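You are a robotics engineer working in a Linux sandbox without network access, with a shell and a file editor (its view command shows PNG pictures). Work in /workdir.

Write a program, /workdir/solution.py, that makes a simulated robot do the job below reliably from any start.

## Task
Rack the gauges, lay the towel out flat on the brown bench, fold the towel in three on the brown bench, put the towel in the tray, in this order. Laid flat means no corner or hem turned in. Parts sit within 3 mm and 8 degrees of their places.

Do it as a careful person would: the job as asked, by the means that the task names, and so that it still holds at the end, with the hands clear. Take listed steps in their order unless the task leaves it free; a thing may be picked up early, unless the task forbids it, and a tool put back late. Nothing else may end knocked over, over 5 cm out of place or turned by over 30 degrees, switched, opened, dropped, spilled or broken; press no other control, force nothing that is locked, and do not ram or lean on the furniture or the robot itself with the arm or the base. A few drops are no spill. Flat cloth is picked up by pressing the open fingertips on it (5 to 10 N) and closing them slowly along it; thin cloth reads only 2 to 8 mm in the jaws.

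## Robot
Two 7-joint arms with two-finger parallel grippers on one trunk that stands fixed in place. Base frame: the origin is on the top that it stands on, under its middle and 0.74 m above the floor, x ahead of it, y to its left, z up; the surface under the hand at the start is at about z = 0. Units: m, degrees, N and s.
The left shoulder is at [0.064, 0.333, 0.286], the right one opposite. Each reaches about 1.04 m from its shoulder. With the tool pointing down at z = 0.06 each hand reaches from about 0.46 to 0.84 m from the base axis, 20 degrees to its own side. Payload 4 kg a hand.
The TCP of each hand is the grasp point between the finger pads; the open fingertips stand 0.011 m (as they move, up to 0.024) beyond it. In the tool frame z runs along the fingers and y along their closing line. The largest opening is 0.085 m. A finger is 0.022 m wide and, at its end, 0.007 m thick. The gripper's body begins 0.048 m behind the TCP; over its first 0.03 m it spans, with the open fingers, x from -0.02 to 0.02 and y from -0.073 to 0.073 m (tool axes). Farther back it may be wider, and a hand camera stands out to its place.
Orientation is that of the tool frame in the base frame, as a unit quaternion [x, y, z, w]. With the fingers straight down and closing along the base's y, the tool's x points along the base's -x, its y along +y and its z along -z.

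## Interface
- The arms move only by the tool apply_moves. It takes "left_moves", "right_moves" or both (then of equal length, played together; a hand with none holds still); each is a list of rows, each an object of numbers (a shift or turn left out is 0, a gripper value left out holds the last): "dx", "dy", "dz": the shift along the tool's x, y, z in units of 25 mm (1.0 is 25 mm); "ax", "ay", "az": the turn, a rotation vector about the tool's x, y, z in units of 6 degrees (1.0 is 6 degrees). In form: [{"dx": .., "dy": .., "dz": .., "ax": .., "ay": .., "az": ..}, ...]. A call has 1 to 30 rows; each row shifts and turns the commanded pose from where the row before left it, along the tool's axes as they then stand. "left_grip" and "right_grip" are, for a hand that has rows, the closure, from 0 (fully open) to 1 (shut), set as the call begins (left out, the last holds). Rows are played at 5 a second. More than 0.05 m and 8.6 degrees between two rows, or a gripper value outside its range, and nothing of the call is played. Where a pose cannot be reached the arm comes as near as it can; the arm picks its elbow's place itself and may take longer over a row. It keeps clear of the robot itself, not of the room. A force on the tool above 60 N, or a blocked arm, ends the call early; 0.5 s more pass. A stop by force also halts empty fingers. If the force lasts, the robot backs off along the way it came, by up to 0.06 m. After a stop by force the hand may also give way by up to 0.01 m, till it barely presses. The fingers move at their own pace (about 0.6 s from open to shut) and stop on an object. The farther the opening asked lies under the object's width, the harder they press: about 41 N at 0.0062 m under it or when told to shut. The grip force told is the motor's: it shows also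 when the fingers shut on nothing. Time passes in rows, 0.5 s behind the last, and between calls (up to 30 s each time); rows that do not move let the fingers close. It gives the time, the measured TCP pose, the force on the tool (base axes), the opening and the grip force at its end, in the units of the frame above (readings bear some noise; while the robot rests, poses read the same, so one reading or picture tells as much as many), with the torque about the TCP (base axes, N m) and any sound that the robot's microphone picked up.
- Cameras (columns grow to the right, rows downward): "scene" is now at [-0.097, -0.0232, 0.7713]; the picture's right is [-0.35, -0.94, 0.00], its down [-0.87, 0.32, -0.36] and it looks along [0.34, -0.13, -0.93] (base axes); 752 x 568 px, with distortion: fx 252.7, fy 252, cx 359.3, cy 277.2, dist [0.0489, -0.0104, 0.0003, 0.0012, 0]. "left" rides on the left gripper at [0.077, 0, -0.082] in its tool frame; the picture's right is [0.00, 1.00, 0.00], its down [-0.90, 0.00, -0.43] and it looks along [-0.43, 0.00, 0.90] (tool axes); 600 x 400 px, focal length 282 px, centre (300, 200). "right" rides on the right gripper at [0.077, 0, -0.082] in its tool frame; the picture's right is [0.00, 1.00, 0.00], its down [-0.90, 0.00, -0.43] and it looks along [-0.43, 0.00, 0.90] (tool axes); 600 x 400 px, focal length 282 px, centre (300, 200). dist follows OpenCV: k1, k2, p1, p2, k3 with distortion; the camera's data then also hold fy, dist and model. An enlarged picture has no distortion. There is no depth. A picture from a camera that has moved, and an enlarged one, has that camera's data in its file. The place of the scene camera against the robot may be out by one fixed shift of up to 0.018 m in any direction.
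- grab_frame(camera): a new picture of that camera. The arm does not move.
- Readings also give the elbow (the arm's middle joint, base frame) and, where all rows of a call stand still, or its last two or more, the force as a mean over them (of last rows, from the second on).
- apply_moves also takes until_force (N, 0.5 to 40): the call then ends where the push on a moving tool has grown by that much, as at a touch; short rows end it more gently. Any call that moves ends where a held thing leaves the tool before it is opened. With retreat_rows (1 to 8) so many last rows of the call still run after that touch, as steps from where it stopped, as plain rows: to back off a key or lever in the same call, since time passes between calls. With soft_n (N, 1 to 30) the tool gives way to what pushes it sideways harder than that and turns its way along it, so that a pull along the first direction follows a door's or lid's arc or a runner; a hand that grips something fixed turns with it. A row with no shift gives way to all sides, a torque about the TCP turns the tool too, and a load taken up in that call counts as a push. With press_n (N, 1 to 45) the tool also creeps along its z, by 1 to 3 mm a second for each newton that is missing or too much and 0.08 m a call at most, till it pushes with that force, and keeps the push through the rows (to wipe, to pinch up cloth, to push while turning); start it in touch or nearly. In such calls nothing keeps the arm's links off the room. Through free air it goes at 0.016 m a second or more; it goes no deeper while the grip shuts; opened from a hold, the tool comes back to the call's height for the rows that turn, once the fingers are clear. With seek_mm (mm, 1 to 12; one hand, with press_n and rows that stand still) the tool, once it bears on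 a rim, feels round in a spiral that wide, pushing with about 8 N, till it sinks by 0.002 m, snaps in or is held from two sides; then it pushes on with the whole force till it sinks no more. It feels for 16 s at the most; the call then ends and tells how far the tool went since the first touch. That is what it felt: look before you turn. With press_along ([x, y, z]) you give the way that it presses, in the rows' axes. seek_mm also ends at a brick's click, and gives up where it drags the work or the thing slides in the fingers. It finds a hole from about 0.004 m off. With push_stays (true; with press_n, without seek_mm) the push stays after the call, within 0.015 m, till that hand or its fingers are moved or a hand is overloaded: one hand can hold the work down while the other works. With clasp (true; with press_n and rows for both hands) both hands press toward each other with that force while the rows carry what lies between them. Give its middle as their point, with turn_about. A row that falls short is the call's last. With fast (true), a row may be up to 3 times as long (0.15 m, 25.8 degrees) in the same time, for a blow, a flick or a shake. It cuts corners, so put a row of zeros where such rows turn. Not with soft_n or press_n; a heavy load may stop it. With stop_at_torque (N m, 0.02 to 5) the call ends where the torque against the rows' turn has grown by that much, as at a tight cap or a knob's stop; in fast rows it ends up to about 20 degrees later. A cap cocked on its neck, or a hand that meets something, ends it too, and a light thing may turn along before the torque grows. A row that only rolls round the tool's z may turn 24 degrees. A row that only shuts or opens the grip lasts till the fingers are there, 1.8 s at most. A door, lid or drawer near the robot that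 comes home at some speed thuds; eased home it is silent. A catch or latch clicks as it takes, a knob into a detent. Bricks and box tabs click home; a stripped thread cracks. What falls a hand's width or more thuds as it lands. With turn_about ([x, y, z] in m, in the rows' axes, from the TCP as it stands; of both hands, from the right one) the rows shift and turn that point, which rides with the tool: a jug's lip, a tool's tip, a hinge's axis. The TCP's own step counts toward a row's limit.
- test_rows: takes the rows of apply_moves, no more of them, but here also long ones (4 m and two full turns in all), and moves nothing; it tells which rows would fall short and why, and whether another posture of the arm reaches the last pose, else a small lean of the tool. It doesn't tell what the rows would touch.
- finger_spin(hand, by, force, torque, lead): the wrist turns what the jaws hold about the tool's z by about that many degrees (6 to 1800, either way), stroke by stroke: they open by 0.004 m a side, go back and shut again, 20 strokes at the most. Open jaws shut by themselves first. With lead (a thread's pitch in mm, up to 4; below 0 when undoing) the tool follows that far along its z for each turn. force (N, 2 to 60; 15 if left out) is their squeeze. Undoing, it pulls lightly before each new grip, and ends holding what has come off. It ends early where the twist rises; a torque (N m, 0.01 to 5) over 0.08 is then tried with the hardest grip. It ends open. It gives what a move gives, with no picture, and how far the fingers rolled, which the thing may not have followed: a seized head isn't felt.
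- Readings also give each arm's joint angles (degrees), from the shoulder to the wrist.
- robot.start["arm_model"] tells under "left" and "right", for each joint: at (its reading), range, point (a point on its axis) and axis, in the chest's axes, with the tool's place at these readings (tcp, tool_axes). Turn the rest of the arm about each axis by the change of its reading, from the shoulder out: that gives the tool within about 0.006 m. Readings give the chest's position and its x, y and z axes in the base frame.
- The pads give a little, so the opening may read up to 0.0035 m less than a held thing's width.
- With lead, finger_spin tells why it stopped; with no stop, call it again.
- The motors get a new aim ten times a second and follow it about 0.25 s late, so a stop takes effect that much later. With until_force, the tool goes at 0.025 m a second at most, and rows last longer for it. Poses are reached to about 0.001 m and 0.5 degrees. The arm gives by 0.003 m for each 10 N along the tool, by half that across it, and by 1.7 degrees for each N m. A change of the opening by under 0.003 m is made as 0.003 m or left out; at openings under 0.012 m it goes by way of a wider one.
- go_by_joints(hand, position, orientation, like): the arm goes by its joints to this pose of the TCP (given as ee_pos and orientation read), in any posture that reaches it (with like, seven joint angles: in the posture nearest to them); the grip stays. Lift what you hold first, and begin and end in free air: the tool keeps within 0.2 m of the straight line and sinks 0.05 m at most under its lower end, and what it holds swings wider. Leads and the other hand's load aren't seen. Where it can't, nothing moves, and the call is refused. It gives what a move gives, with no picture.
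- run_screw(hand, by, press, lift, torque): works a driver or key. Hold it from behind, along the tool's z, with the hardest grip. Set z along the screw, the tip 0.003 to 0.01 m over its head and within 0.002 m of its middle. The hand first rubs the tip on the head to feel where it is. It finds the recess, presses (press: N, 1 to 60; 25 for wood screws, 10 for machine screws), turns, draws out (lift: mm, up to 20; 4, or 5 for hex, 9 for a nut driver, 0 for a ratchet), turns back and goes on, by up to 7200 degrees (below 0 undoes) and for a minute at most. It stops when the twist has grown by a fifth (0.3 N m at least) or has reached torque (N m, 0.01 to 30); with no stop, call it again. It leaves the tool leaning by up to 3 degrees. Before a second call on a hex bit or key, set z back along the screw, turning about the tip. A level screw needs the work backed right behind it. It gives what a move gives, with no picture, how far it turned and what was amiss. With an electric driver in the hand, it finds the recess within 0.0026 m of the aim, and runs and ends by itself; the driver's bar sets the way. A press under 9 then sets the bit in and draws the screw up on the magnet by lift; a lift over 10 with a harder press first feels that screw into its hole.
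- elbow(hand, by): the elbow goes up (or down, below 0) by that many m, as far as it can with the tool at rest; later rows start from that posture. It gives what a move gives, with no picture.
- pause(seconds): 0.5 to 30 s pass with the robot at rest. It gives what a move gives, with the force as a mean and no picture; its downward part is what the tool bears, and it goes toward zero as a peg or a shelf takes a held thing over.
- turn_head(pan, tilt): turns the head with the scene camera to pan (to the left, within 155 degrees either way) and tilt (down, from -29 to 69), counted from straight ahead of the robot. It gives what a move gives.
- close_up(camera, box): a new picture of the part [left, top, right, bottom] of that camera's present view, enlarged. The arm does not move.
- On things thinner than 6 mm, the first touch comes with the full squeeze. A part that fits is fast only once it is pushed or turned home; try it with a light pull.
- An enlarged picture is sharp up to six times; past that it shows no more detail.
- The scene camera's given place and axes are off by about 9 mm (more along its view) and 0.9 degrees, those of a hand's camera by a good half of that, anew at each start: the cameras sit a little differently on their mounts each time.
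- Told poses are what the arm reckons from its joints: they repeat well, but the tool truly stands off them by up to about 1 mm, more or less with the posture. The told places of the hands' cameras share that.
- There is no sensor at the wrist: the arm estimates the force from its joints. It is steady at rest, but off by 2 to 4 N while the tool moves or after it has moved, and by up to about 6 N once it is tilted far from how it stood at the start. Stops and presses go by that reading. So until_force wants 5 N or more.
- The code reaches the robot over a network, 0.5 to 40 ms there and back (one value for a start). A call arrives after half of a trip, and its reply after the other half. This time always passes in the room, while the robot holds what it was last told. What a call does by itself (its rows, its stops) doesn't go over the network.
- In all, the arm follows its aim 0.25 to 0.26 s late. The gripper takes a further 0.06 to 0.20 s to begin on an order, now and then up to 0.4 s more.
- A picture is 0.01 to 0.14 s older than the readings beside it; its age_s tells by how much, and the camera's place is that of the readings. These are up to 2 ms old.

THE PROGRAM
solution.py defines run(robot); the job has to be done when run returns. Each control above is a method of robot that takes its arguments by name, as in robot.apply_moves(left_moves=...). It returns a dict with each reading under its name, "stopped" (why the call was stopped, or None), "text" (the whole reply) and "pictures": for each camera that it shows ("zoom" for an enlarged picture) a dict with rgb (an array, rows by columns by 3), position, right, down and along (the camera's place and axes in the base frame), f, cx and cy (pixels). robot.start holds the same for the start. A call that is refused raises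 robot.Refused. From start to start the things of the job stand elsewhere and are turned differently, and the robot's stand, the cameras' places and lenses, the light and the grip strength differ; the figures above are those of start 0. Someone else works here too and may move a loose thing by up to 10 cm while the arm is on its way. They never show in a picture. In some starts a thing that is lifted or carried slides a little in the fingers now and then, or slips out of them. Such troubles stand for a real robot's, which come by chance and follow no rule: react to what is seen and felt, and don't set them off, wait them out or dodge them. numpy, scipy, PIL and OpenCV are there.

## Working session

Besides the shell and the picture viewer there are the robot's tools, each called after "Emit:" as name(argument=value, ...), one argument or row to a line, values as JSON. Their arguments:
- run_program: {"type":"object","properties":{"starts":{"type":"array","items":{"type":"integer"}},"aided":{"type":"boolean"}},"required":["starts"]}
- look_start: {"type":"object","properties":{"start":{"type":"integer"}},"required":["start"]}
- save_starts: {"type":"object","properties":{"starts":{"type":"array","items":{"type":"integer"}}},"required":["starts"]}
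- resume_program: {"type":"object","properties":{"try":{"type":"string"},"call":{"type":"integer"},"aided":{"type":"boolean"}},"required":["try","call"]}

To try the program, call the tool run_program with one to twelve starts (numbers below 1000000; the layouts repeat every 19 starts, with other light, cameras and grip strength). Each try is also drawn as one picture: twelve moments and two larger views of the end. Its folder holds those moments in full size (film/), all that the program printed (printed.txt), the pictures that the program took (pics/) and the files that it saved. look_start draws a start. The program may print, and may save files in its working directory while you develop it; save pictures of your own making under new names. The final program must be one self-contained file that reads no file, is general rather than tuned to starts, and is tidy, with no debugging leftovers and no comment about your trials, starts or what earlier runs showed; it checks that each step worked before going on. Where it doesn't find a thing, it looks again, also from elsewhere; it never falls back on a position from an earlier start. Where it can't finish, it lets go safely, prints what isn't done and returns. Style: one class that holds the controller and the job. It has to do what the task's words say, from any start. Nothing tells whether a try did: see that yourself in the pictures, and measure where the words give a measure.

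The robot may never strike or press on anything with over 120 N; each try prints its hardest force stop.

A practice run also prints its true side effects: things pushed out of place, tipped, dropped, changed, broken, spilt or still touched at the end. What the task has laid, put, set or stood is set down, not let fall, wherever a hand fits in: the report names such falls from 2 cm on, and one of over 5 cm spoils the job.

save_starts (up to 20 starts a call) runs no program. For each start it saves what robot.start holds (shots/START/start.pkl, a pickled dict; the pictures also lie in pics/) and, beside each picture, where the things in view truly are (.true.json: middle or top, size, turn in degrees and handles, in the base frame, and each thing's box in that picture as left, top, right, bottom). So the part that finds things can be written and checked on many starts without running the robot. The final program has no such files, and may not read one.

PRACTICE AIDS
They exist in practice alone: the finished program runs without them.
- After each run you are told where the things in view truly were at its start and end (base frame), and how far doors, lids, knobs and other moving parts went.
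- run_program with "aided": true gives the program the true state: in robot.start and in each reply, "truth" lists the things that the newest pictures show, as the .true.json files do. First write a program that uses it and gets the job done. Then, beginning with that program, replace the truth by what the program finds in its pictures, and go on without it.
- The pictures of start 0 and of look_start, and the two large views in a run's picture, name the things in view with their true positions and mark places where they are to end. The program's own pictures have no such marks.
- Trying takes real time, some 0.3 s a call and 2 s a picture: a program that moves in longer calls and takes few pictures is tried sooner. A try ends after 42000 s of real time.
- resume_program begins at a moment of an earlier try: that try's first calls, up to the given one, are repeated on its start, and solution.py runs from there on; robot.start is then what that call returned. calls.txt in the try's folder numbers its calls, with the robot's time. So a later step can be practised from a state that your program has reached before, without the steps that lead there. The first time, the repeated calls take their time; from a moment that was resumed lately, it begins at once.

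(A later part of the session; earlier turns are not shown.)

Emit:
run_program(
  starts=[226,236,237,238,239,240,241,242,243,244,245,246],
)

```text
start 226: the program ran to its end; ended at 635 s after 302 calls; force stops 0; side effects: none; picture: runs/019_start226/film.png
truly, at the start (base frame, m): red plug gauge middle [0.36, -0.235, 0.03], turned -120.0 degrees; green plug gauge middle [0.285, -0.272, 0.03], turned 146.0 degrees; blue plug gauge middle [0.436, -0.223, 0.03], turned 68.0 degrees; white plug gauge middle [0.367, -0.11, 0.03], turned -94.0 degrees; orange plug gauge middle [0.413, -0.289, 0.03], turned 91.0 degrees; black plug gauge middle [0.297, -0.378, 0.03], turned 65.0 degrees; towel middle [0.245, 0.239, 0.018], its own corners [[0.275, 0.134, 0.003], [0.2, 0.225, 0.003], [0.195, 0.241, 0.021], [0.403, 0.344, 0.003]], 33% lying open; brown bench top [0.145, 0.18, 0.0], turned 90.0 degrees; tray top [0.256, 0.587, 0.004], turned 93.0 degrees; blue tray middle [0.256, 0.587, 0.018], turned 93.0 degrees
truly, at the end (base frame, m): red plug gauge middle [0.234, -0.303, 0.036], turned -127.0 degrees; green plug gauge middle [0.235, -0.261, 0.036], turned 161.0 degrees; blue plug gauge middle [0.234, -0.216, 0.036], turned 128.0 degrees; white plug gauge middle [0.235, -0.171, 0.036], turned -131.0 degrees; orange plug gauge middle [0.234, -0.125, 0.036], turned 84.0 degrees; black plug gauge middle [0.235, -0.074, 0.036], turned 50.0 degrees; towel middle [0.258, 0.585, 0.017], its own corners [[0.129, 0.526, 0.007], [0.387, 0.513, 0.042], [0.401, 0.636, 0.013], [0.125, 0.636, 0.022]], 33% lying open; brown bench top [0.145, 0.18, 0.0], turned 90.0 degrees; tray top [0.256, 0.59, 0.004], turned 92.0 degrees; blue tray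 middle [0.256, 0.59, 0.018], turned 92.0 degrees
Done.

start 236: the program ran to its end; ended at 814 s after 381 calls; force stops 0; side effects: none; picture: runs/019_start236/film.png
truly, at the start (base frame, m): red plug gauge middle [0.403, -0.178, 0.03], turned 3.0 degrees; green plug gauge middle [0.356, -0.292, 0.03], turned 8.0 degrees; blue plug gauge middle [0.39, -0.472, 0.03], turned -125.0 degrees; white plug gauge middle [0.402, -0.051, 0.03], turned 84.0 degrees; orange plug gauge middle [0.283, -0.468, 0.03], turned -164.0 degrees; black plug gauge middle [0.309, -0.059, 0.03], turned -178.0 degrees; towel middle [0.225, 0.085, 0.018], its own corners [[0.244, -0.017, 0.003], [0.181, 0.073, 0.003], [0.19, 0.072, 0.052], [0.369, 0.205, 0.005]], 33% lying open; brown bench top [0.145, 0.13, 0.0], turned 90.0 degrees; tray top [0.297, 0.519, 0.004], turned 104.0 degrees
truly, at the end (base frame, m): red plug gauge middle [0.236, -0.353, 0.036], turned 11.0 degrees; green plug gauge middle [0.236, -0.31, 0.036], turned -8.0 degrees; blue plug gauge middle [0.235, -0.267, 0.036], turned -110.0 degrees; white plug gauge middle [0.235, -0.222, 0.036], turned 38.0 degrees; orange plug gauge middle [0.235, -0.175, 0.036], turned -112.0 degrees; black plug gauge middle [0.235, -0.124, 0.036], turned 160.0 degrees; towel middle [0.304, 0.515, 0.014], its own corners [[0.426, 0.599, 0.018], [0.157, 0.538, 0.015], [0.182, 0.42, 0.025], [0.449, 0.474, 0.02]], 35% lying open; brown bench top [0.145, 0.13, 0.0], turned 90.0 degrees; tray top [0.298, 0.519, 0.004], turned 104.0 degrees; blue tray middle [0.298, 0.519, 0.018], turned 104.0 degrees
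Done.

start 237: the program ran to its end; ended at 628 s after 302 calls; force stops 0; side effects: none; picture: runs/019_start237/film.png
truly, at the start (base frame, m): red plug gauge middle [0.228, -0.331, 0.03], turned 75.0 degrees; green plug gauge middle [0.36, -0.725, 0.03], turned -27.0 degrees; blue plug gauge middle [0.367, -0.241, 0.03], turned -100.0 degrees; white plug gauge middle [0.404, -0.614, 0.03], turned -99.0 degrees; orange plug gauge middle [0.352, -0.319, 0.03], turned 153.0 degrees; black plug gauge middle [0.362, -0.528, 0.03], turned -139.0 degrees; towel middle [0.314, -0.196, 0.019], its own corners [[0.337, -0.302, 0.006], [0.267, -0.216, 0.003], [0.281, -0.205, 0.04], [0.464, -0.085, 0.003]], 31% lying open; brown bench top [0.145, -0.17, 0.0], turned 90.0 degrees; tray top [0.279, 0.11, 0.004], turned 89.0 degrees; blue tray middle [0.279, 0.11, 0.018], turned 89.0 degrees
truly, at the end (base frame, m): red plug gauge middle [0.235, -0.653, 0.036], turned 29.0 degrees; green plug gauge middle [0.234, -0.609, 0.036], turned -12.0 degrees; blue plug gauge middle [0.234, -0.566, 0.036], turned 179.0 degrees; white plug gauge middle [0.235, -0.521, 0.036], turned -152.0 degrees; orange plug gauge middle [0.234, -0.474, 0.036], turned 145.0 degrees; black plug gauge middle [0.235, -0.423, 0.036], turned -176.0 degrees; towel middle [0.276, 0.099, 0.016], its own corners [[0.141, 0.154, 0.018], [0.413, 0.158, 0.02], [0.414, 0.042, 0.032], [0.142, 0.035, 0.025]], 33% lying open; brown bench top [0.145, -0.17, 0.0], turned 90.0 degrees; tray top [0.278, 0.111, 0.004], turned 89.0 degrees; blue tray middle [0.278, 0.111, 0.018], turned 89.0 degrees
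Done.

start 238: the program ran to its end; ended at 670 s after 313 calls; force stops 0; side effects: none; picture: runs/019_start238/film.png
truly, at the start (base frame, m): red plug gauge middle [0.184, -0.146, 0.03], turned -12.0 degrees; green plug gauge middle [0.285, -0.311, 0.03], turned 142.0 degrees; blue plug gauge middle [0.327, -0.215, 0.03], turned 98.0 degrees; white plug gauge middle [0.192, -0.402, 0.03], turned -92.0 degrees; orange plug gauge middle [0.182, -0.291, 0.03], turned 2.0 degrees; black plug gauge middle [0.266, -0.191, 0.03], turned 58.0 degrees; towel middle [0.307, 0.045, 0.02], its own corners [[0.261, -0.048, 0.003], [0.269, 0.055, 0.003], [0.264, 0.055, 0.056], [0.499, 0.032, 0.005]], 31% lying open; brown bench top [0.265, 0.131, 0.0], turned 45.0 degrees; tray top [0.56, 0.242, 0.004], turned 48.0 degrees; blue tray middle [0.56, 0.242, 0.018], turned 48.0 degrees
truly, at the end (base frame, m): red plug gauge middle [-0.013, -0.274, 0.036], turned 118.0 degrees; green plug gauge middle [0.018, -0.244, 0.036], turned 143.0 degrees; blue plug gauge middle [0.049, -0.213, 0.036], turned 60.0 degrees; white plug gauge middle [0.08, -0.181, 0.036], turned -70.0 degrees; orange plug gauge middle [0.114, -0.148, 0.036], turned -28.0 degrees; black plug gauge middle [0.15, -0.112, 0.036], turned 58.0 degrees; towel middle [0.559, 0.236, 0.014], its own corners [[0.421, 0.302, 0.027], [0.602, 0.096, 0.033], [0.695, 0.185, 0.021], [0.494, 0.373, 0.016]], 34% lying open; brown bench top [0.265, 0.131, 0.0], turned 45.0 degrees; tray top [0.56, 0.242, 0.004], turned 48.0 degrees; blue tray middle [0.56, 0.242, 0.018], turned 48.0 degrees
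Done.

start 239: the program ran to its end; ended at 539 s after 266 calls; force stops 0; side effects: none; picture: runs/019_start239/film.png
truly, at the start (base frame, m): red plug gauge middle [0.35, -0.354, 0.03], turned 178.0 degrees; green plug gauge middle [0.325, -0.487, 0.03], turned -65.0 degrees; blue plug gauge middle [0.423, 0.07, 0.03], turned 118.0 degrees; white plug gauge middle [0.406, -0.121, 0.03], turned -45.0 degrees; orange plug gauge middle [0.338, -0.07, 0.03], turned 29.0 degrees; black plug gauge middle [0.34, -0.233, 0.03], turned -149.0 degrees; towel middle [0.289, 0.17, 0.021], its own corners [[0.349, 0.084, 0.003], [0.253, 0.148, 0.003], [0.259, 0.143, 0.067], [0.407, 0.325, 0.003]], 31% lying open; brown bench top [0.145, 0.13, 0.0], turned 90.0 degrees
truly, at the end (base frame, m): red plug gauge middle [0.234, -0.353, 0.036], turned 96.0 degrees; green plug gauge middle [0.234, -0.31, 0.036], turned -57.0 degrees; blue plug gauge middle [0.235, -0.265, 0.036], turned 58.0 degrees; white plug gauge middle [0.235, -0.221, 0.036], turned -75.0 degrees; orange plug gauge middle [0.235, -0.174, 0.036], turned -1.0 degrees; black plug gauge middle [0.235, -0.123, 0.036], turned -141.0 degrees; towel middle [0.189, 0.545, 0.014], its own corners [[0.051, 0.6, 0.013], [0.325, 0.602, 0.02], [0.33, 0.48, 0.026], [0.057, 0.475, 0.036]], 34% lying open; brown bench top [0.145, 0.13, 0.0], turned 90.0 degrees; tray top [0.192, 0.547, 0.004], turned 88.0 degrees; blue tray middle [0.192, 0.547, 0.018], turned 88.0 degrees
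Done.

start 240: the program ran to its end; ended at 1028 s after 449 calls; force stops 0; side effects: none; picture: runs/019_start240/film.png
truly, at the start (base frame, m): red plug gauge middle [0.351, -0.2, 0.03], turned 118.0 degrees; green plug gauge middle [0.361, 0.019, 0.03], turned 85.0 degrees; blue plug gauge middle [0.423, -0.241, 0.03], turned -61.0 degrees; white plug gauge middle [0.346, -0.063, 0.03], turned -7.0 degrees; orange plug gauge middle [0.381, -0.451, 0.03], turned 80.0 degrees; black plug gauge middle [0.37, -0.378, 0.03], turned 136.0 degrees; towel middle [0.275, 0.097, 0.023], its own corners [[0.32, 0.01, 0.003], [0.248, 0.082, 0.003], [0.237, 0.066, 0.073], [0.382, 0.249, 0.005]], 28% lying open; brown bench top [0.145, 0.13, 0.0], turned 90.0 degrees
truly, at the end (base frame, m): red plug gauge middle [0.236, -0.353, 0.036], turned 35.0 degrees; green plug gauge middle [0.235, -0.31, 0.036], turned 85.0 degrees; blue plug gauge middle [0.234, -0.266, 0.036], turned -99.0 degrees; white plug gauge middle [0.235, -0.222, 0.036], turned -45.0 degrees; orange plug gauge middle [0.235, -0.174, 0.036], turned 108.0 degrees; black plug gauge middle [0.235, -0.124, 0.036], turned 128.0 degrees; towel middle [0.197, 0.553, 0.015], its own corners [[0.335, 0.604, 0.022], [0.059, 0.612, 0.018], [0.071, 0.532, 0.025], [0.328, 0.478, 0.007]], 33% lying open; brown bench top [0.145, 0.13, 0.0], turned 90.0 degrees; tray top [0.194, 0.55, 0.004], turned 93.0 degrees; blue tray middle [0.194, 0.55, 0.018], turned 93.0 degrees
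Done.

start 241: the program ran to its end; ended at 603 s after 295 calls; force stops 0; side effects: none; picture: runs/019_start241/film.png
truly, at the start (base frame, m): red plug gauge middle [0.297, -0.39, 0.03], turned -58.0 degrees; green plug gauge middle [0.38, -0.317, 0.03], turned -123.0 degrees; blue plug gauge middle [0.373, -0.255, 0.03], turned 157.0 degrees; white plug gauge middle [0.43, 0.028, 0.03], turned 31.0 degrees; orange plug gauge middle [0.408, -0.116, 0.03], turned 66.0 degrees; black plug gauge middle [0.335, -0.18, 0.03], turned -91.0 degrees; towel middle [0.286, 0.184, 0.023], its own corners [[0.283, 0.087, 0.003], [0.222, 0.184, 0.004], [0.219, 0.19, 0.04], [0.456, 0.273, 0.003]], 28% lying open; brown bench top [0.145, 0.13, 0.0], turned 90.0 degrees
truly, at the end (base frame, m): red plug gauge middle [0.235, -0.353, 0.036], turned -73.0 degrees; green plug gauge middle [0.235, -0.311, 0.036], turned -145.0 degrees; blue plug gauge middle [0.235, -0.267, 0.036], turned 149.0 degrees; white plug gauge middle [0.235, -0.222, 0.036], turned 1.0 degrees; orange plug gauge middle [0.235, -0.175, 0.036], turned 44.0 degrees; black plug gauge middle [0.235, -0.124, 0.036], turned -84.0 degrees; towel middle [0.188, 0.567, 0.016], its own corners [[0.322, 0.633, 0.016], [0.049, 0.61, 0.016], [0.054, 0.502, 0.027], [0.326, 0.508, 0.036]], 33% lying open; brown bench top [0.145, 0.13, 0.0], turned 90.0 degrees; tray top [0.187, 0.578, 0.004], turned 96.0 degrees; blue tray middle [0.187, 0.578, 0.018], turned 96.0 degrees
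Done.

start 242: the program ran to its end; ended at 614 s after 290 calls; force stops 0; side effects: none; picture: runs/019_start242/film.png
truly, at the start (base frame, m): red plug gauge middle [0.362, -0.254, 0.03], turned 53.0 degrees; green plug gauge middle [0.428, -0.171, 0.03], turned -101.0 degrees; blue plug gauge middle [0.472, -0.119, 0.03], turned -62.0 degrees; white plug gauge middle [0.484, 0.045, 0.03], turned 163.0 degrees; orange plug gauge middle [0.389, -0.108, 0.03], turned -79.0 degrees; black plug gauge middle [0.429, -0.355, 0.03], turned -29.0 degrees; towel middle [0.223, 0.183, 0.02], its own corners [[0.279, 0.108, 0.003], [0.191, 0.164, 0.003], [0.142, 0.165, 0.027], [0.321, 0.347, 0.005]], 30% lying open; brown bench top [0.145, 0.13, 0.0], turned 90.0 degrees; blue tray middle [0.218, 0.555, 0.018], turned 94.0 degrees
truly, at the end (base frame, m): red plug gauge middle [0.234, -0.353, 0.036], turned 53.0 degrees; green plug gauge middle [0.235, -0.31, 0.036], turned -168.0 degrees; blue plug gauge middle [0.234, -0.266, 0.036], turned -106.0 degrees; white plug gauge middle [0.235, -0.22, 0.036], turned 103.0 degrees; orange plug gauge middle [0.235, -0.174, 0.036], turned -86.0 degrees; black plug gauge middle [0.234, -0.123, 0.036], turned -7.0 degrees; towel middle [0.218, 0.56, 0.013], its own corners [[0.064, 0.584, 0.013], [0.335, 0.63, 0.024], [0.366, 0.502, 0.011], [0.098, 0.466, 0.03]], 37% lying open; brown bench top [0.145, 0.13, 0.0], turned 90.0 degrees; tray top [0.221, 0.558, 0.004], turned 95.0 degrees; blue tray middle [0.221, 0.558, 0.018], turned 95.0 degrees
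Done.

start 243: the program ran to its end; ended at 674 s after 334 calls; force stops 0; side effects: none; picture: runs/019_start243/film.png
truly, at the start (base frame, m): red plug gauge middle [0.308, -0.12, 0.03], turned 48.0 degrees; green plug gauge middle [0.289, -0.277, 0.03], turned -129.0 degrees; blue plug gauge middle [0.392, -0.001, 0.03], turned -22.0 degrees; white plug gauge middle [0.418, -0.242, 0.03], turned 157.0 degrees; orange plug gauge middle [0.423, -0.058, 0.03], turned 137.0 degrees; black plug gauge middle [0.36, -0.128, 0.03], turned -157.0 degrees; towel middle [0.328, 0.138, 0.02], its own corners [[0.361, 0.034, 0.003], [0.279, 0.124, 0.003], [0.294, 0.122, 0.041], [0.483, 0.257, 0.003]], 32% lying open; brown bench top [0.145, 0.18, 0.0], turned 90.0 degrees; blue tray middle [0.191, 0.586, 0.018], turned 100.0 degrees
truly, at the end (base frame, m): red plug gauge middle [0.234, -0.303, 0.036], turned 48.0 degrees; green plug gauge middle [0.235, -0.261, 0.036], turned -136.0 degrees; blue plug gauge middle [0.235, -0.217, 0.036], turned -22.0 degrees; white plug gauge middle [0.235, -0.171, 0.036], turned 156.0 degrees; orange plug gauge middle [0.236, -0.124, 0.036], turned 104.0 degrees; black plug gauge middle [0.235, -0.074, 0.036], turned 166.0 degrees; towel middle [0.192, 0.58, 0.016], its own corners [[0.319, 0.662, 0.017], [0.052, 0.612, 0.016], [0.07, 0.483, 0.013], [0.331, 0.547, 0.026]], 33% lying open; brown bench top [0.145, 0.18, 0.0], turned 90.0 degrees; tray top [0.191, 0.59, 0.004], turned 100.0 degrees; blue tray middle [0.191, 0.59, 0.018], turned 100.0 degrees
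Done.

start 244: the program ran to its end; ended at 594 s after 274 calls; force stops 0; side effects: none; picture: runs/019_start244/film.png
truly, at the start (base frame, m): red plug gauge middle [0.147, 0.111, 0.03], turned 6.0 degrees; green plug gauge middle [0.157, 0.07, 0.03], turned 26.0 degrees; blue plug gauge middle [0.111, 0.167, 0.03], turned -157.0 degrees; white plug gauge middle [0.135, -0.07, 0.03], turned 100.0 degrees; orange plug gauge middle [0.043, 0.185, 0.03], turned -7.0 degrees; black plug gauge middle [0.188, -0.158, 0.03], turned 57.0 degrees; towel middle [0.24, -0.32, 0.02], its own corners [[0.182, -0.248, 0.003], [0.269, -0.302, 0.003], [0.283, -0.29, 0.064], [0.163, -0.456, 0.005]], 29% lying open; blue tray middle [0.162, -0.574, 0.018], turned -109.0 degrees
truly, at the end (base frame, m): red plug gauge middle [0.215, 0.204, 0.036], turned -9.0 degrees; green plug gauge middle [0.215, 0.16, 0.036], turned 16.0 degrees; blue plug gauge middle [0.214, 0.117, 0.036], turned 165.0 degrees; white plug gauge middle [0.215, 0.071, 0.036], turned 123.0 degrees; orange plug gauge middle [0.215, 0.024, 0.036], turned -29.0 degrees; black plug gauge middle [0.215, -0.026, 0.036], turned 57.0 degrees; towel middle [0.165, -0.581, 0.014], its own corners [[0.316, -0.554, 0.017], [0.065, -0.459, 0.029], [0.015, -0.577, 0.015], [0.272, -0.679, 0.018]], 36% lying open; brown bench top [0.305, -0.28, 0.0], turned -90.0 degrees; tray top [0.162, -0.577, 0.004], turned -110.0 degrees; blue tray middle [0.162, -0.577, 0.018], turned -110.0 degrees
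Done.

start 245: the program ran to its end; ended at 765 s after 357 calls; force stops 0; side effects: none; picture: runs/019_start245/film.png
truly, at the start (base frame, m): red plug gauge middle [0.36, -0.235, 0.03], turned -120.0 degrees; green plug gauge middle [0.285, -0.272, 0.03], turned 146.0 degrees; blue plug gauge middle [0.436, -0.223, 0.03], turned 68.0 degrees; white plug gauge middle [0.367, -0.11, 0.03], turned -94.0 degrees; orange plug gauge middle [0.413, -0.289, 0.03], turned 91.0 degrees; black plug gauge middle [0.297, -0.378, 0.03], turned 65.0 degrees; towel middle [0.245, 0.239, 0.018], its own corners [[0.275, 0.134, 0.003], [0.2, 0.225, 0.003], [0.195, 0.241, 0.021], [0.403, 0.344, 0.003]], 33% lying open; brown bench top [0.145, 0.18, 0.0], turned 90.0 degrees; tray top [0.256, 0.587, 0.004], turned 93.0 degrees
truly, at the end (base frame, m): red plug gauge middle [0.234, -0.303, 0.036], turned -165.0 degrees; green plug gauge middle [0.235, -0.261, 0.036], turned 132.0 degrees; blue plug gauge middle [0.235, -0.217, 0.036], turned 60.0 degrees; white plug gauge middle [0.235, -0.17, 0.036], turned -111.0 degrees; orange plug gauge middle [0.235, -0.124, 0.036], turned 105.0 degrees; black plug gauge middle [0.234, -0.073, 0.036], turned 72.0 degrees; towel middle [0.25, 0.581, 0.014], its own corners [[0.1, 0.61, 0.017], [0.372, 0.643, 0.029], [0.398, 0.527, 0.018], [0.132, 0.487, 0.036]], 36% lying open; brown bench top [0.145, 0.18, 0.0], turned 90.0 degrees; tray top [0.259, 0.586, 0.004], turned 94.0 degrees; blue tray middle [0.259, 0.586, 0.018], turned 94.0 degrees
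Done.

start 246: the program ran to its end; ended at 862 s after 422 calls; force stops 0; side effects: none; picture: runs/019_start246/film.png
truly, at the start (base frame, m): red plug gauge middle [0.423, -0.31, 0.03], turned 166.0 degrees; green plug gauge middle [0.401, -0.131, 0.03], turned -20.0 degrees; blue plug gauge middle [0.35, -0.234, 0.03], turned -47.0 degrees; white plug gauge middle [0.422, -0.074, 0.03], turned 120.0 degrees; orange plug gauge middle [0.408, -0.214, 0.03], turned 26.0 degrees; black plug gauge middle [0.333, -0.076, 0.03], turned 82.0 degrees; towel middle [0.269, 0.126, 0.021], its own corners [[0.257, 0.029, 0.003], [0.202, 0.128, 0.004], [0.205, 0.133, 0.056], [0.436, 0.204, 0.003]], 29% lying open; brown bench top [0.145, 0.13, 0.0], turned 90.0 degrees
truly, at the end (base frame, m): red plug gauge middle [0.235, -0.354, 0.036], turned 55.0 degrees; green plug gauge middle [0.235, -0.311, 0.036], turned -20.0 degrees; blue plug gauge middle [0.236, -0.266, 0.036], turned -24.0 degrees; white plug gauge middle [0.235, -0.222, 0.036], turned 112.0 degrees; orange plug gauge middle [0.235, -0.174, 0.036], turned -3.0 degrees; black plug gauge middle [0.234, -0.123, 0.036], turned 117.0 degrees; towel middle [0.217, 0.577, 0.014], its own corners [[0.368, 0.624, 0.011], [0.119, 0.581, 0.017], [0.086, 0.521, 0.025], [0.355, 0.518, 0.025]], 35% lying open; brown bench top [0.145, 0.13, 0.0], turned 90.0 degrees; tray top [0.22, 0.571, 0.004], turned 93.0 degrees; blue tray middle [0.22, 0.571, 0.018], turned 93.0 degrees
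Done.
```

```bash
cd /workdir; cmp solution.py final.py && cmp solution.py runs/019_start246/solution.py && echo same; cat t_un.py; echo ------; cat t_flat.py; echo ------; cat t_slip.py
```

```text
same
# t_un.py size run...  : top views of the towel in the high pictures of unaided runs (last N distinct states)
from t_raw import *
size,N=int(sys.argv[1]),int(sys.argv[2]); rows=[]
like={int(r.split('start')[1])%19:r for r in sorted(glob.glob('runs/01[24]_start*'))}
for run in sys.argv[3:]:
    lay=int(run.split('/')[1])%19
    j,names=rawjob(run,sorted(glob.glob(like.get(lay,like[1])+'/v*.pkl'))[-1]); ims=[]; last=None
    high=[n for n in names if n[4:] in HANDS and abs(rawpic(run,n)['position'][2]-0.5)<0.03]
    for n in high[::-1]:
        v=rawview(j,run,n); y=(j.mosaic([v],'yellow',0.003)>0.5)&j.on_bench()
        if y.sum()<3000: continue
        c=j.cells(y).mean(0); sh=j.towel_shape([v],c,z=0.006)
        if not sh or (~sh.seen).sum()>150: continue
        if last is not None and np.linalg.norm(sh.box.centre-last[0])<0.02 and abs(sh.area/last[1]-1)<0.1: continue
        last=sh.box.centre,sh.area; R=0.26 if sh.area>0.09 else 0.19
        g=j.grid_around(sh.box.centre,R,2*R/size); im=np.ascontiguousarray(j.top_view(v,v.rgb,0.006,g)[:size,:size][::-1,::-1,::-1])
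        im=np.uint8(np.clip(im*(200/np.percentile(im,90)),0,255)); im=cv2.resize(im,(size,size))
        cv2.putText(im,f'{run[4:]} {n[:5]} {sh.area/TOWEL_SIZE.prod():.2f} {sh.box.size[0]:.3f}x{sh.box.size[1]:.3f}',(3,14),0,.45,(255,255,255),1); ims.append(im)
        if len(ims)==N: break
    rows.append(np.hstack([np.zeros((size,size,3),np.uint8)]*(N-len(ims))+ims[::-1]))
cv2.imwrite('v/sheet.png',np.vstack(rows))
------
# last high picture with the towel unfolded, for unaided runs
from t_raw import *
size=440; ims=[]
like={int(r.split('start')[1])%19:r for r in sorted(glob.glob('runs/01[24]_start*')) if r[-2:]!='95'}
for run in sys.argv[1:]:
    lay=int(run.split('/')[1])%19
    j,names=rawjob(run,sorted(glob.glob(like.get(lay,like[6])+'/v*.pkl'))[-1])
    high=[n for n in names if n[4:] in HANDS and abs(rawpic(run,n)['position'][2]-0.5)<0.03]
    for n in high[::-1]:
        v=rawview(j,run,n); y=(j.mosaic([v],'yellow',0.003)>0.5)&j.on_bench()
        if y.sum()<21000: continue
        sh=j.towel_shape([v],j.cells(y).mean(0))
        if not sh or sh.area<0.1 or (~sh.seen).sum()>150: continue
        R=0.28; g=j.grid_around(sh.box.centre,R,2*R/size); im=np.ascontiguousarray(j.top_view(v,v.rgb,0.003,g)[:size,:size][::-1,::-1,::-1])
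        im=np.uint8(np.clip(im*(200/np.percentile(im,90)),0,255)); im=cv2.resize(im,(size,size)); b=j.extent(sh,sh.box.angle)
        cv2.putText(im,f'{run[4:]} {n[:5]} {sh.area/TOWEL_SIZE.prod():.2f} {b.size[0]:.3f}x{b.size[1]:.3f} gap{1000*b.gap:.0f}',(3,16),0,.55,(255,255,255),1); ims.append(im); break
ims+=[0*ims[0]]*(-len(ims)%4)
cv2.imwrite('v/sheet.png',np.vstack([np.hstack(ims[i:i+4]) for i in range(0,len(ims),4)]))
------
# per unaided run: the picture sequence in the gauge phase (S survey, g plain look, z zoom, H high view)
from t_raw import *
for run in sys.argv[1:]:
    P=f'runs/{run.replace("/","_start")}/pics/'
    names=sorted(os.path.basename(f)[:-4] for f in glob.glob(P+'*.png')); o=''
    for n in names:
        if n[:3]=='000' or 'scene' in n: continue
        d=json.load(open(P+n+'.json')); z=d['position'][2]
        c='z' if 'zoom' in n else 'S' if abs(z-0.42)<0.012 or abs(z-0.36)<0.004 else 'H' if abs(z-0.5)<0.03 else n[4]
        if c=='S' and o[-1:]!='S': o+=' ['+n[:3]+']'
        if c in 'lr' and o[-1:] in 'zS': o+=' '
        if c=='H' and 'H' not in o: o+=' ['+n[:3]+']'
        o+=c
    print(run,o)
```

```bash
cd /workdir && python3 t_un.py 330 3 019/226 019/236 019/237 019/238 019/239 019/240; cp v/sheet.png v/sheet_a.png; python3 t_un.py 330 3 019/241 019/242 019/243 019/244 019/245 019/246; cp v/sheet.png v/sheet_b.png
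```

```text
(no output)
```

View /workdir/v/sheet_a.png

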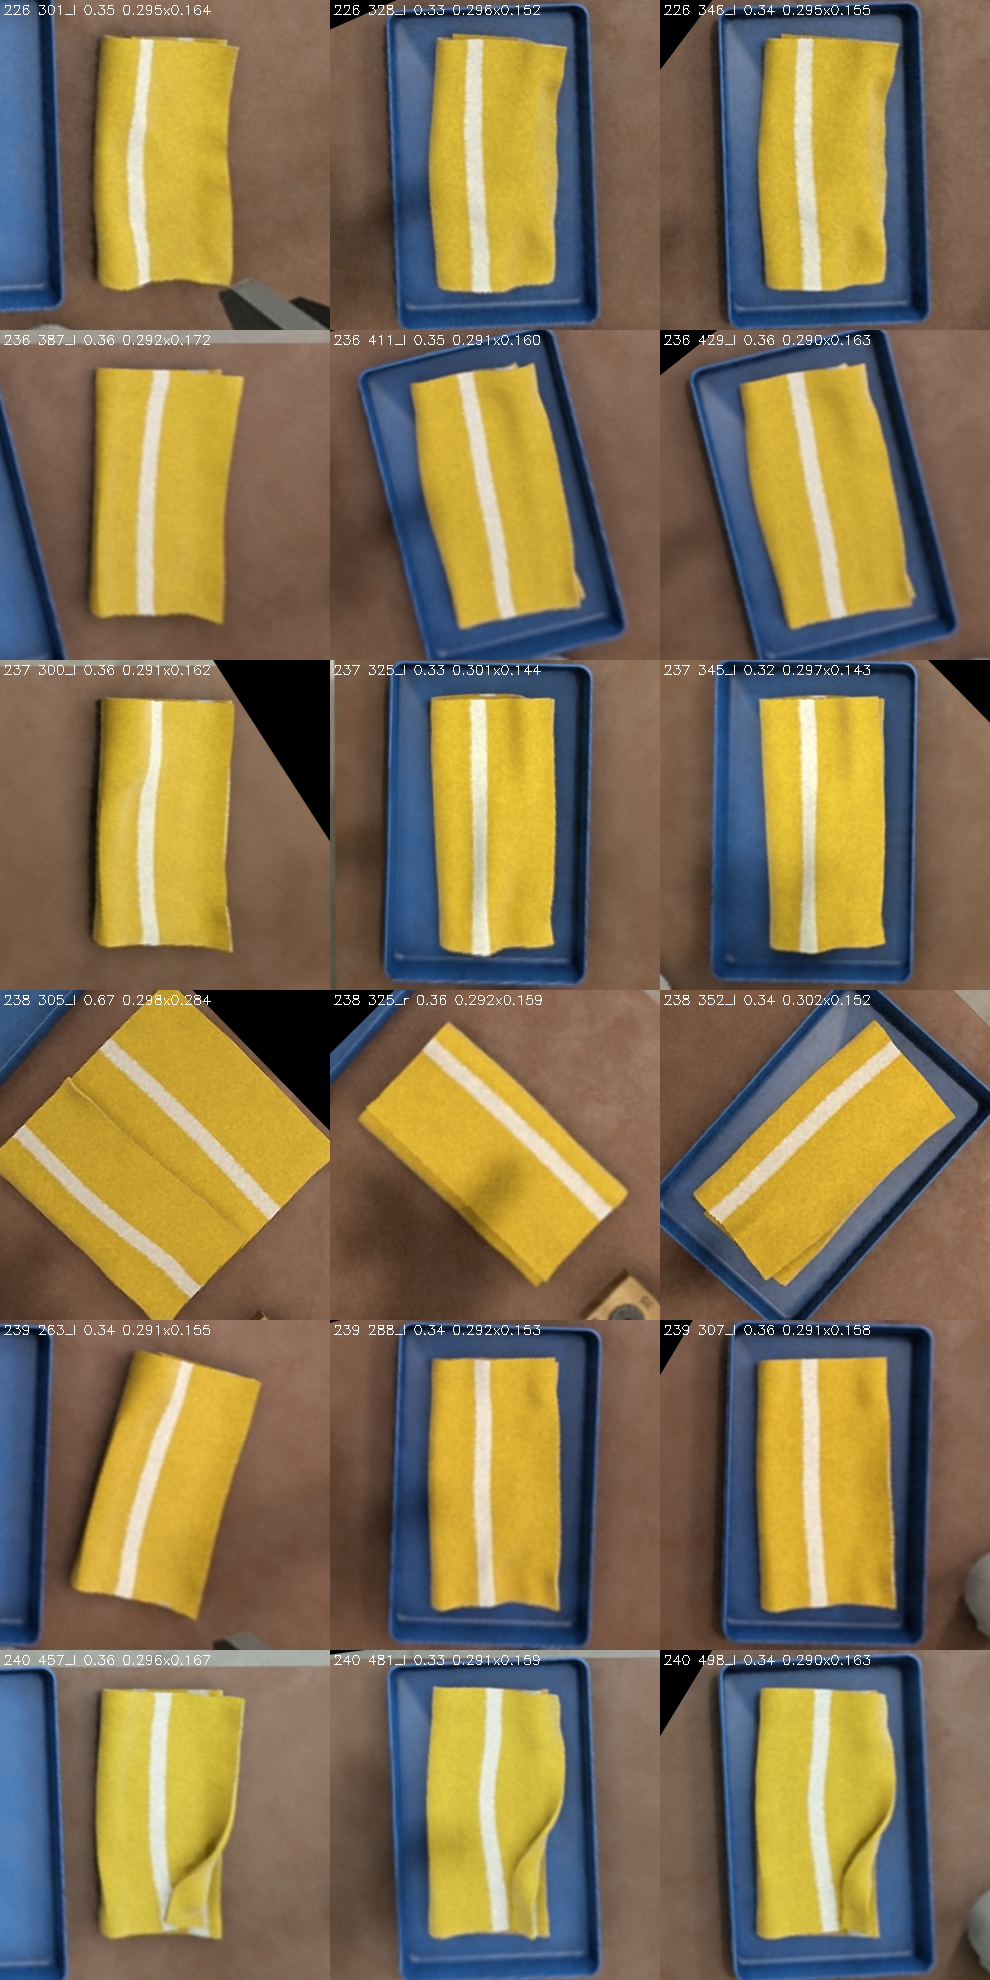

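View /workdir/v/sheet_b.png

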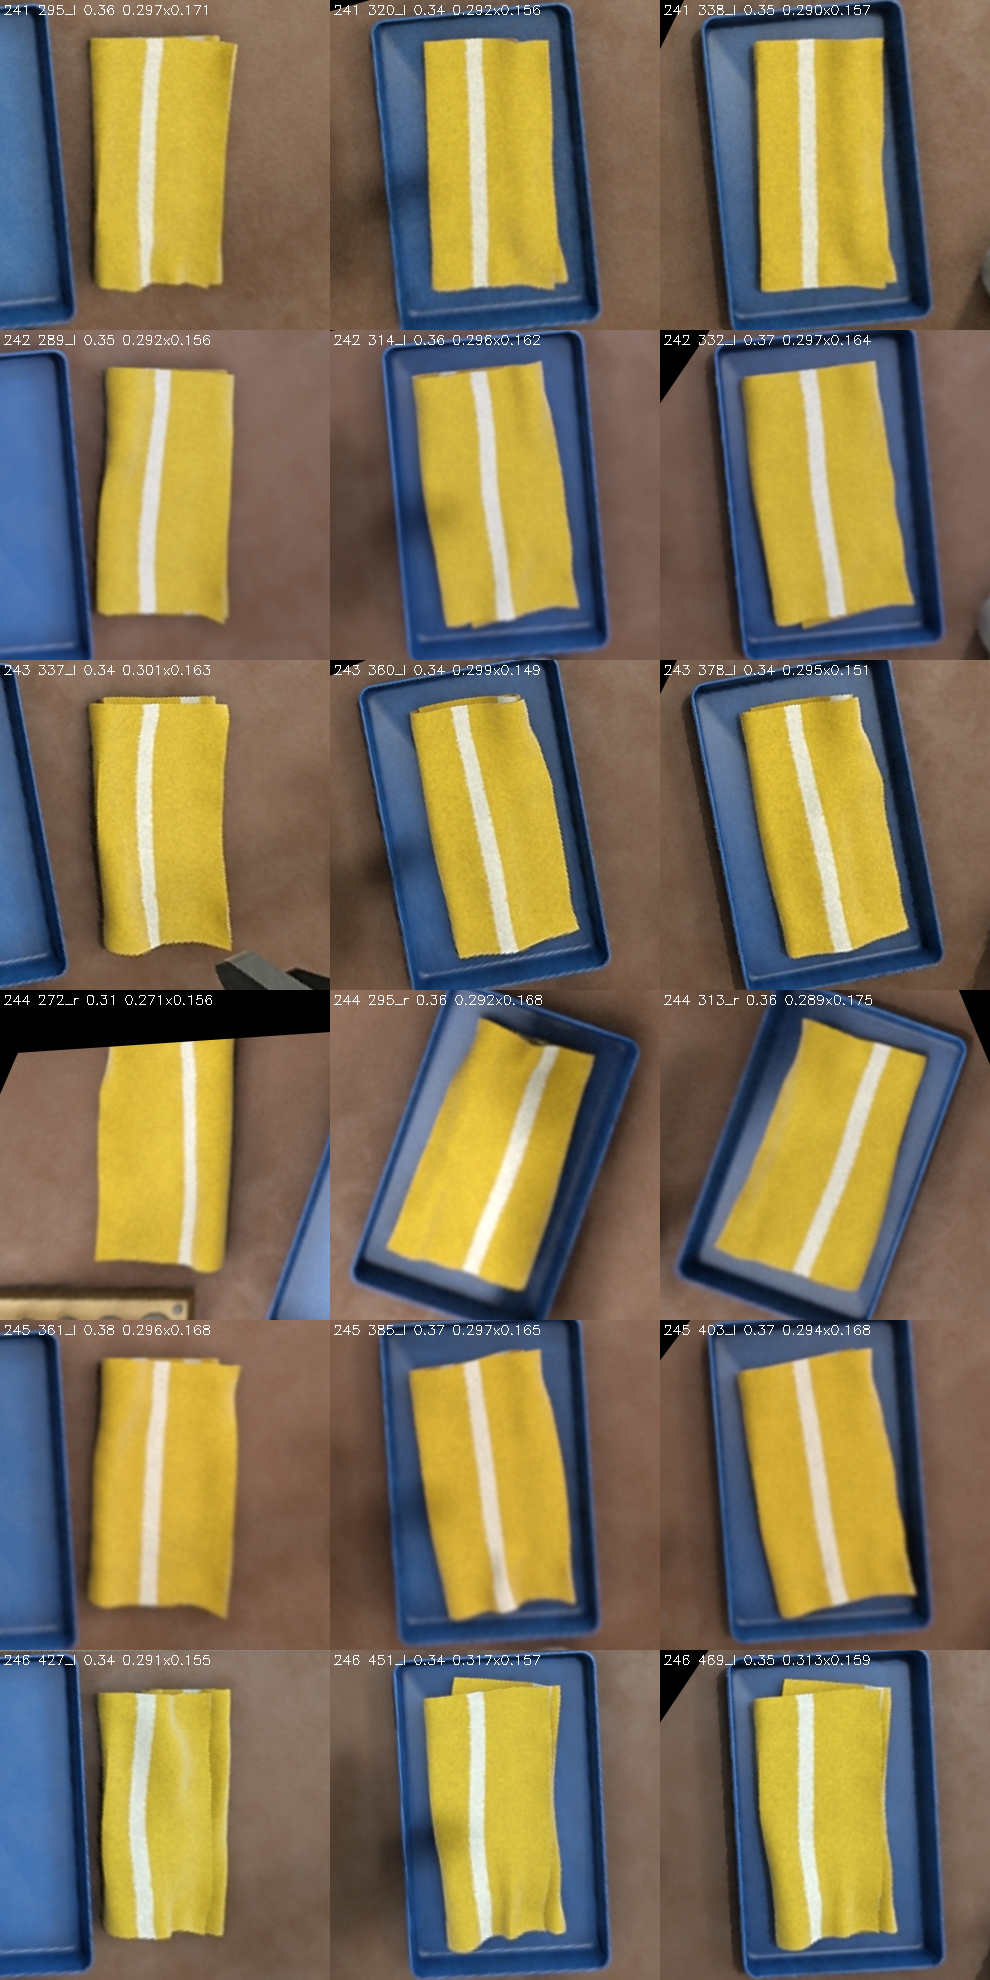

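```bash
cd /workdir && R="019/226 019/236 019/237 019/238 019/239 019/240 019/241 019/242 019/243 019/244 019/245 019/246"; python3 t_flat.py $R; cp v/sheet.png v/sheet_c.png; python3 t_slip.py $R
```

```text
019/226  lrlrlr [017]SSSSSSS lzzz lzzz rzzz rzzz lzzz rzzz [155]HrlHlrHrlHlrHrlHHlHrlHHHlH
019/236  lrlrlr [017]SSSSSSS lzzz lzzz rzzz lzzz rzzz lzzz [158]HrHrlHlrHHlrHHlrHHHlrHHrlHlrHrlHHlHrlHHHlH
019/237  lrlrlr [017]SSSSSSS rzzz rzzz rzzz rzzz rzzz rzzz [150]HrHHrlHrlHrlHHrlHHrlHHrlHHHrH
019/238  lrlrlr [017]SSSSSSS rz rrz lzzz lzzz rz rz lzzz lzzz [165]HrHHrlHHrlHlrHrlHHrlHlrHHlrHHH
019/239  lrlrlr [017]SSSSSSS rzzz rzzz lzzz lzzz lzzz lzzz [149]HrlHrlHlrHrlHHlHrlHHHlH
019/240  lrlrlr [017]SSSSSSS lzzz lzzzzz rz rz lzzz lzzz rz rzzz rzzz [207]HlHlrHlrHlrHlrHrlHlrHrlHHlrHrlHHlHrlHHHlH
019/241  lrlrlr [017]SSSSSSS rzzz lzzz lzzz lzzz lz lzzz lzzz [154]HlrHlrHrlHHlrHrlHHlHrlHHHlH
019/242  lrlrlr [017]SSSSSSS lzzz lzzz lzzz lzzz lzzz rzzz [150]HlrHrlHrlHlrHrlHHlHrlHHHlH
019/243  lrlrlr [017]SSSSSSS lzzz lzzz lzzz lzzz rzzz lzzz [153]HrlHrlHrlHlrHHHlrHHlrHrlHHlHrlHHHlH
019/244  lrlrlr [017]SSSSSSS lzzz rzzz rzzz lzzz rzzz rzzz [154]HrlHHrlHHrlHrlHHrHrlHHHrH
019/245  lrlrlr [017]SSSSSSS lzzz lzzz lzzz rz rzzz lz [141]SSSSS lzzz rz rz rz rlz lz [225]HrlHlrHlrHHlrHrlHHlHrlHHHlH
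019/246  lrlrlr [017]SSSSSSS lzzz rz [076]SSSSSSSSSSSS rzz lzzz lzzz lzzz lz lz lz lzzz lz [227]SSSSS lz lz lzzz [271]HlrHlrHrlHrlHHlrHrlHHlHrlHHHlH
```

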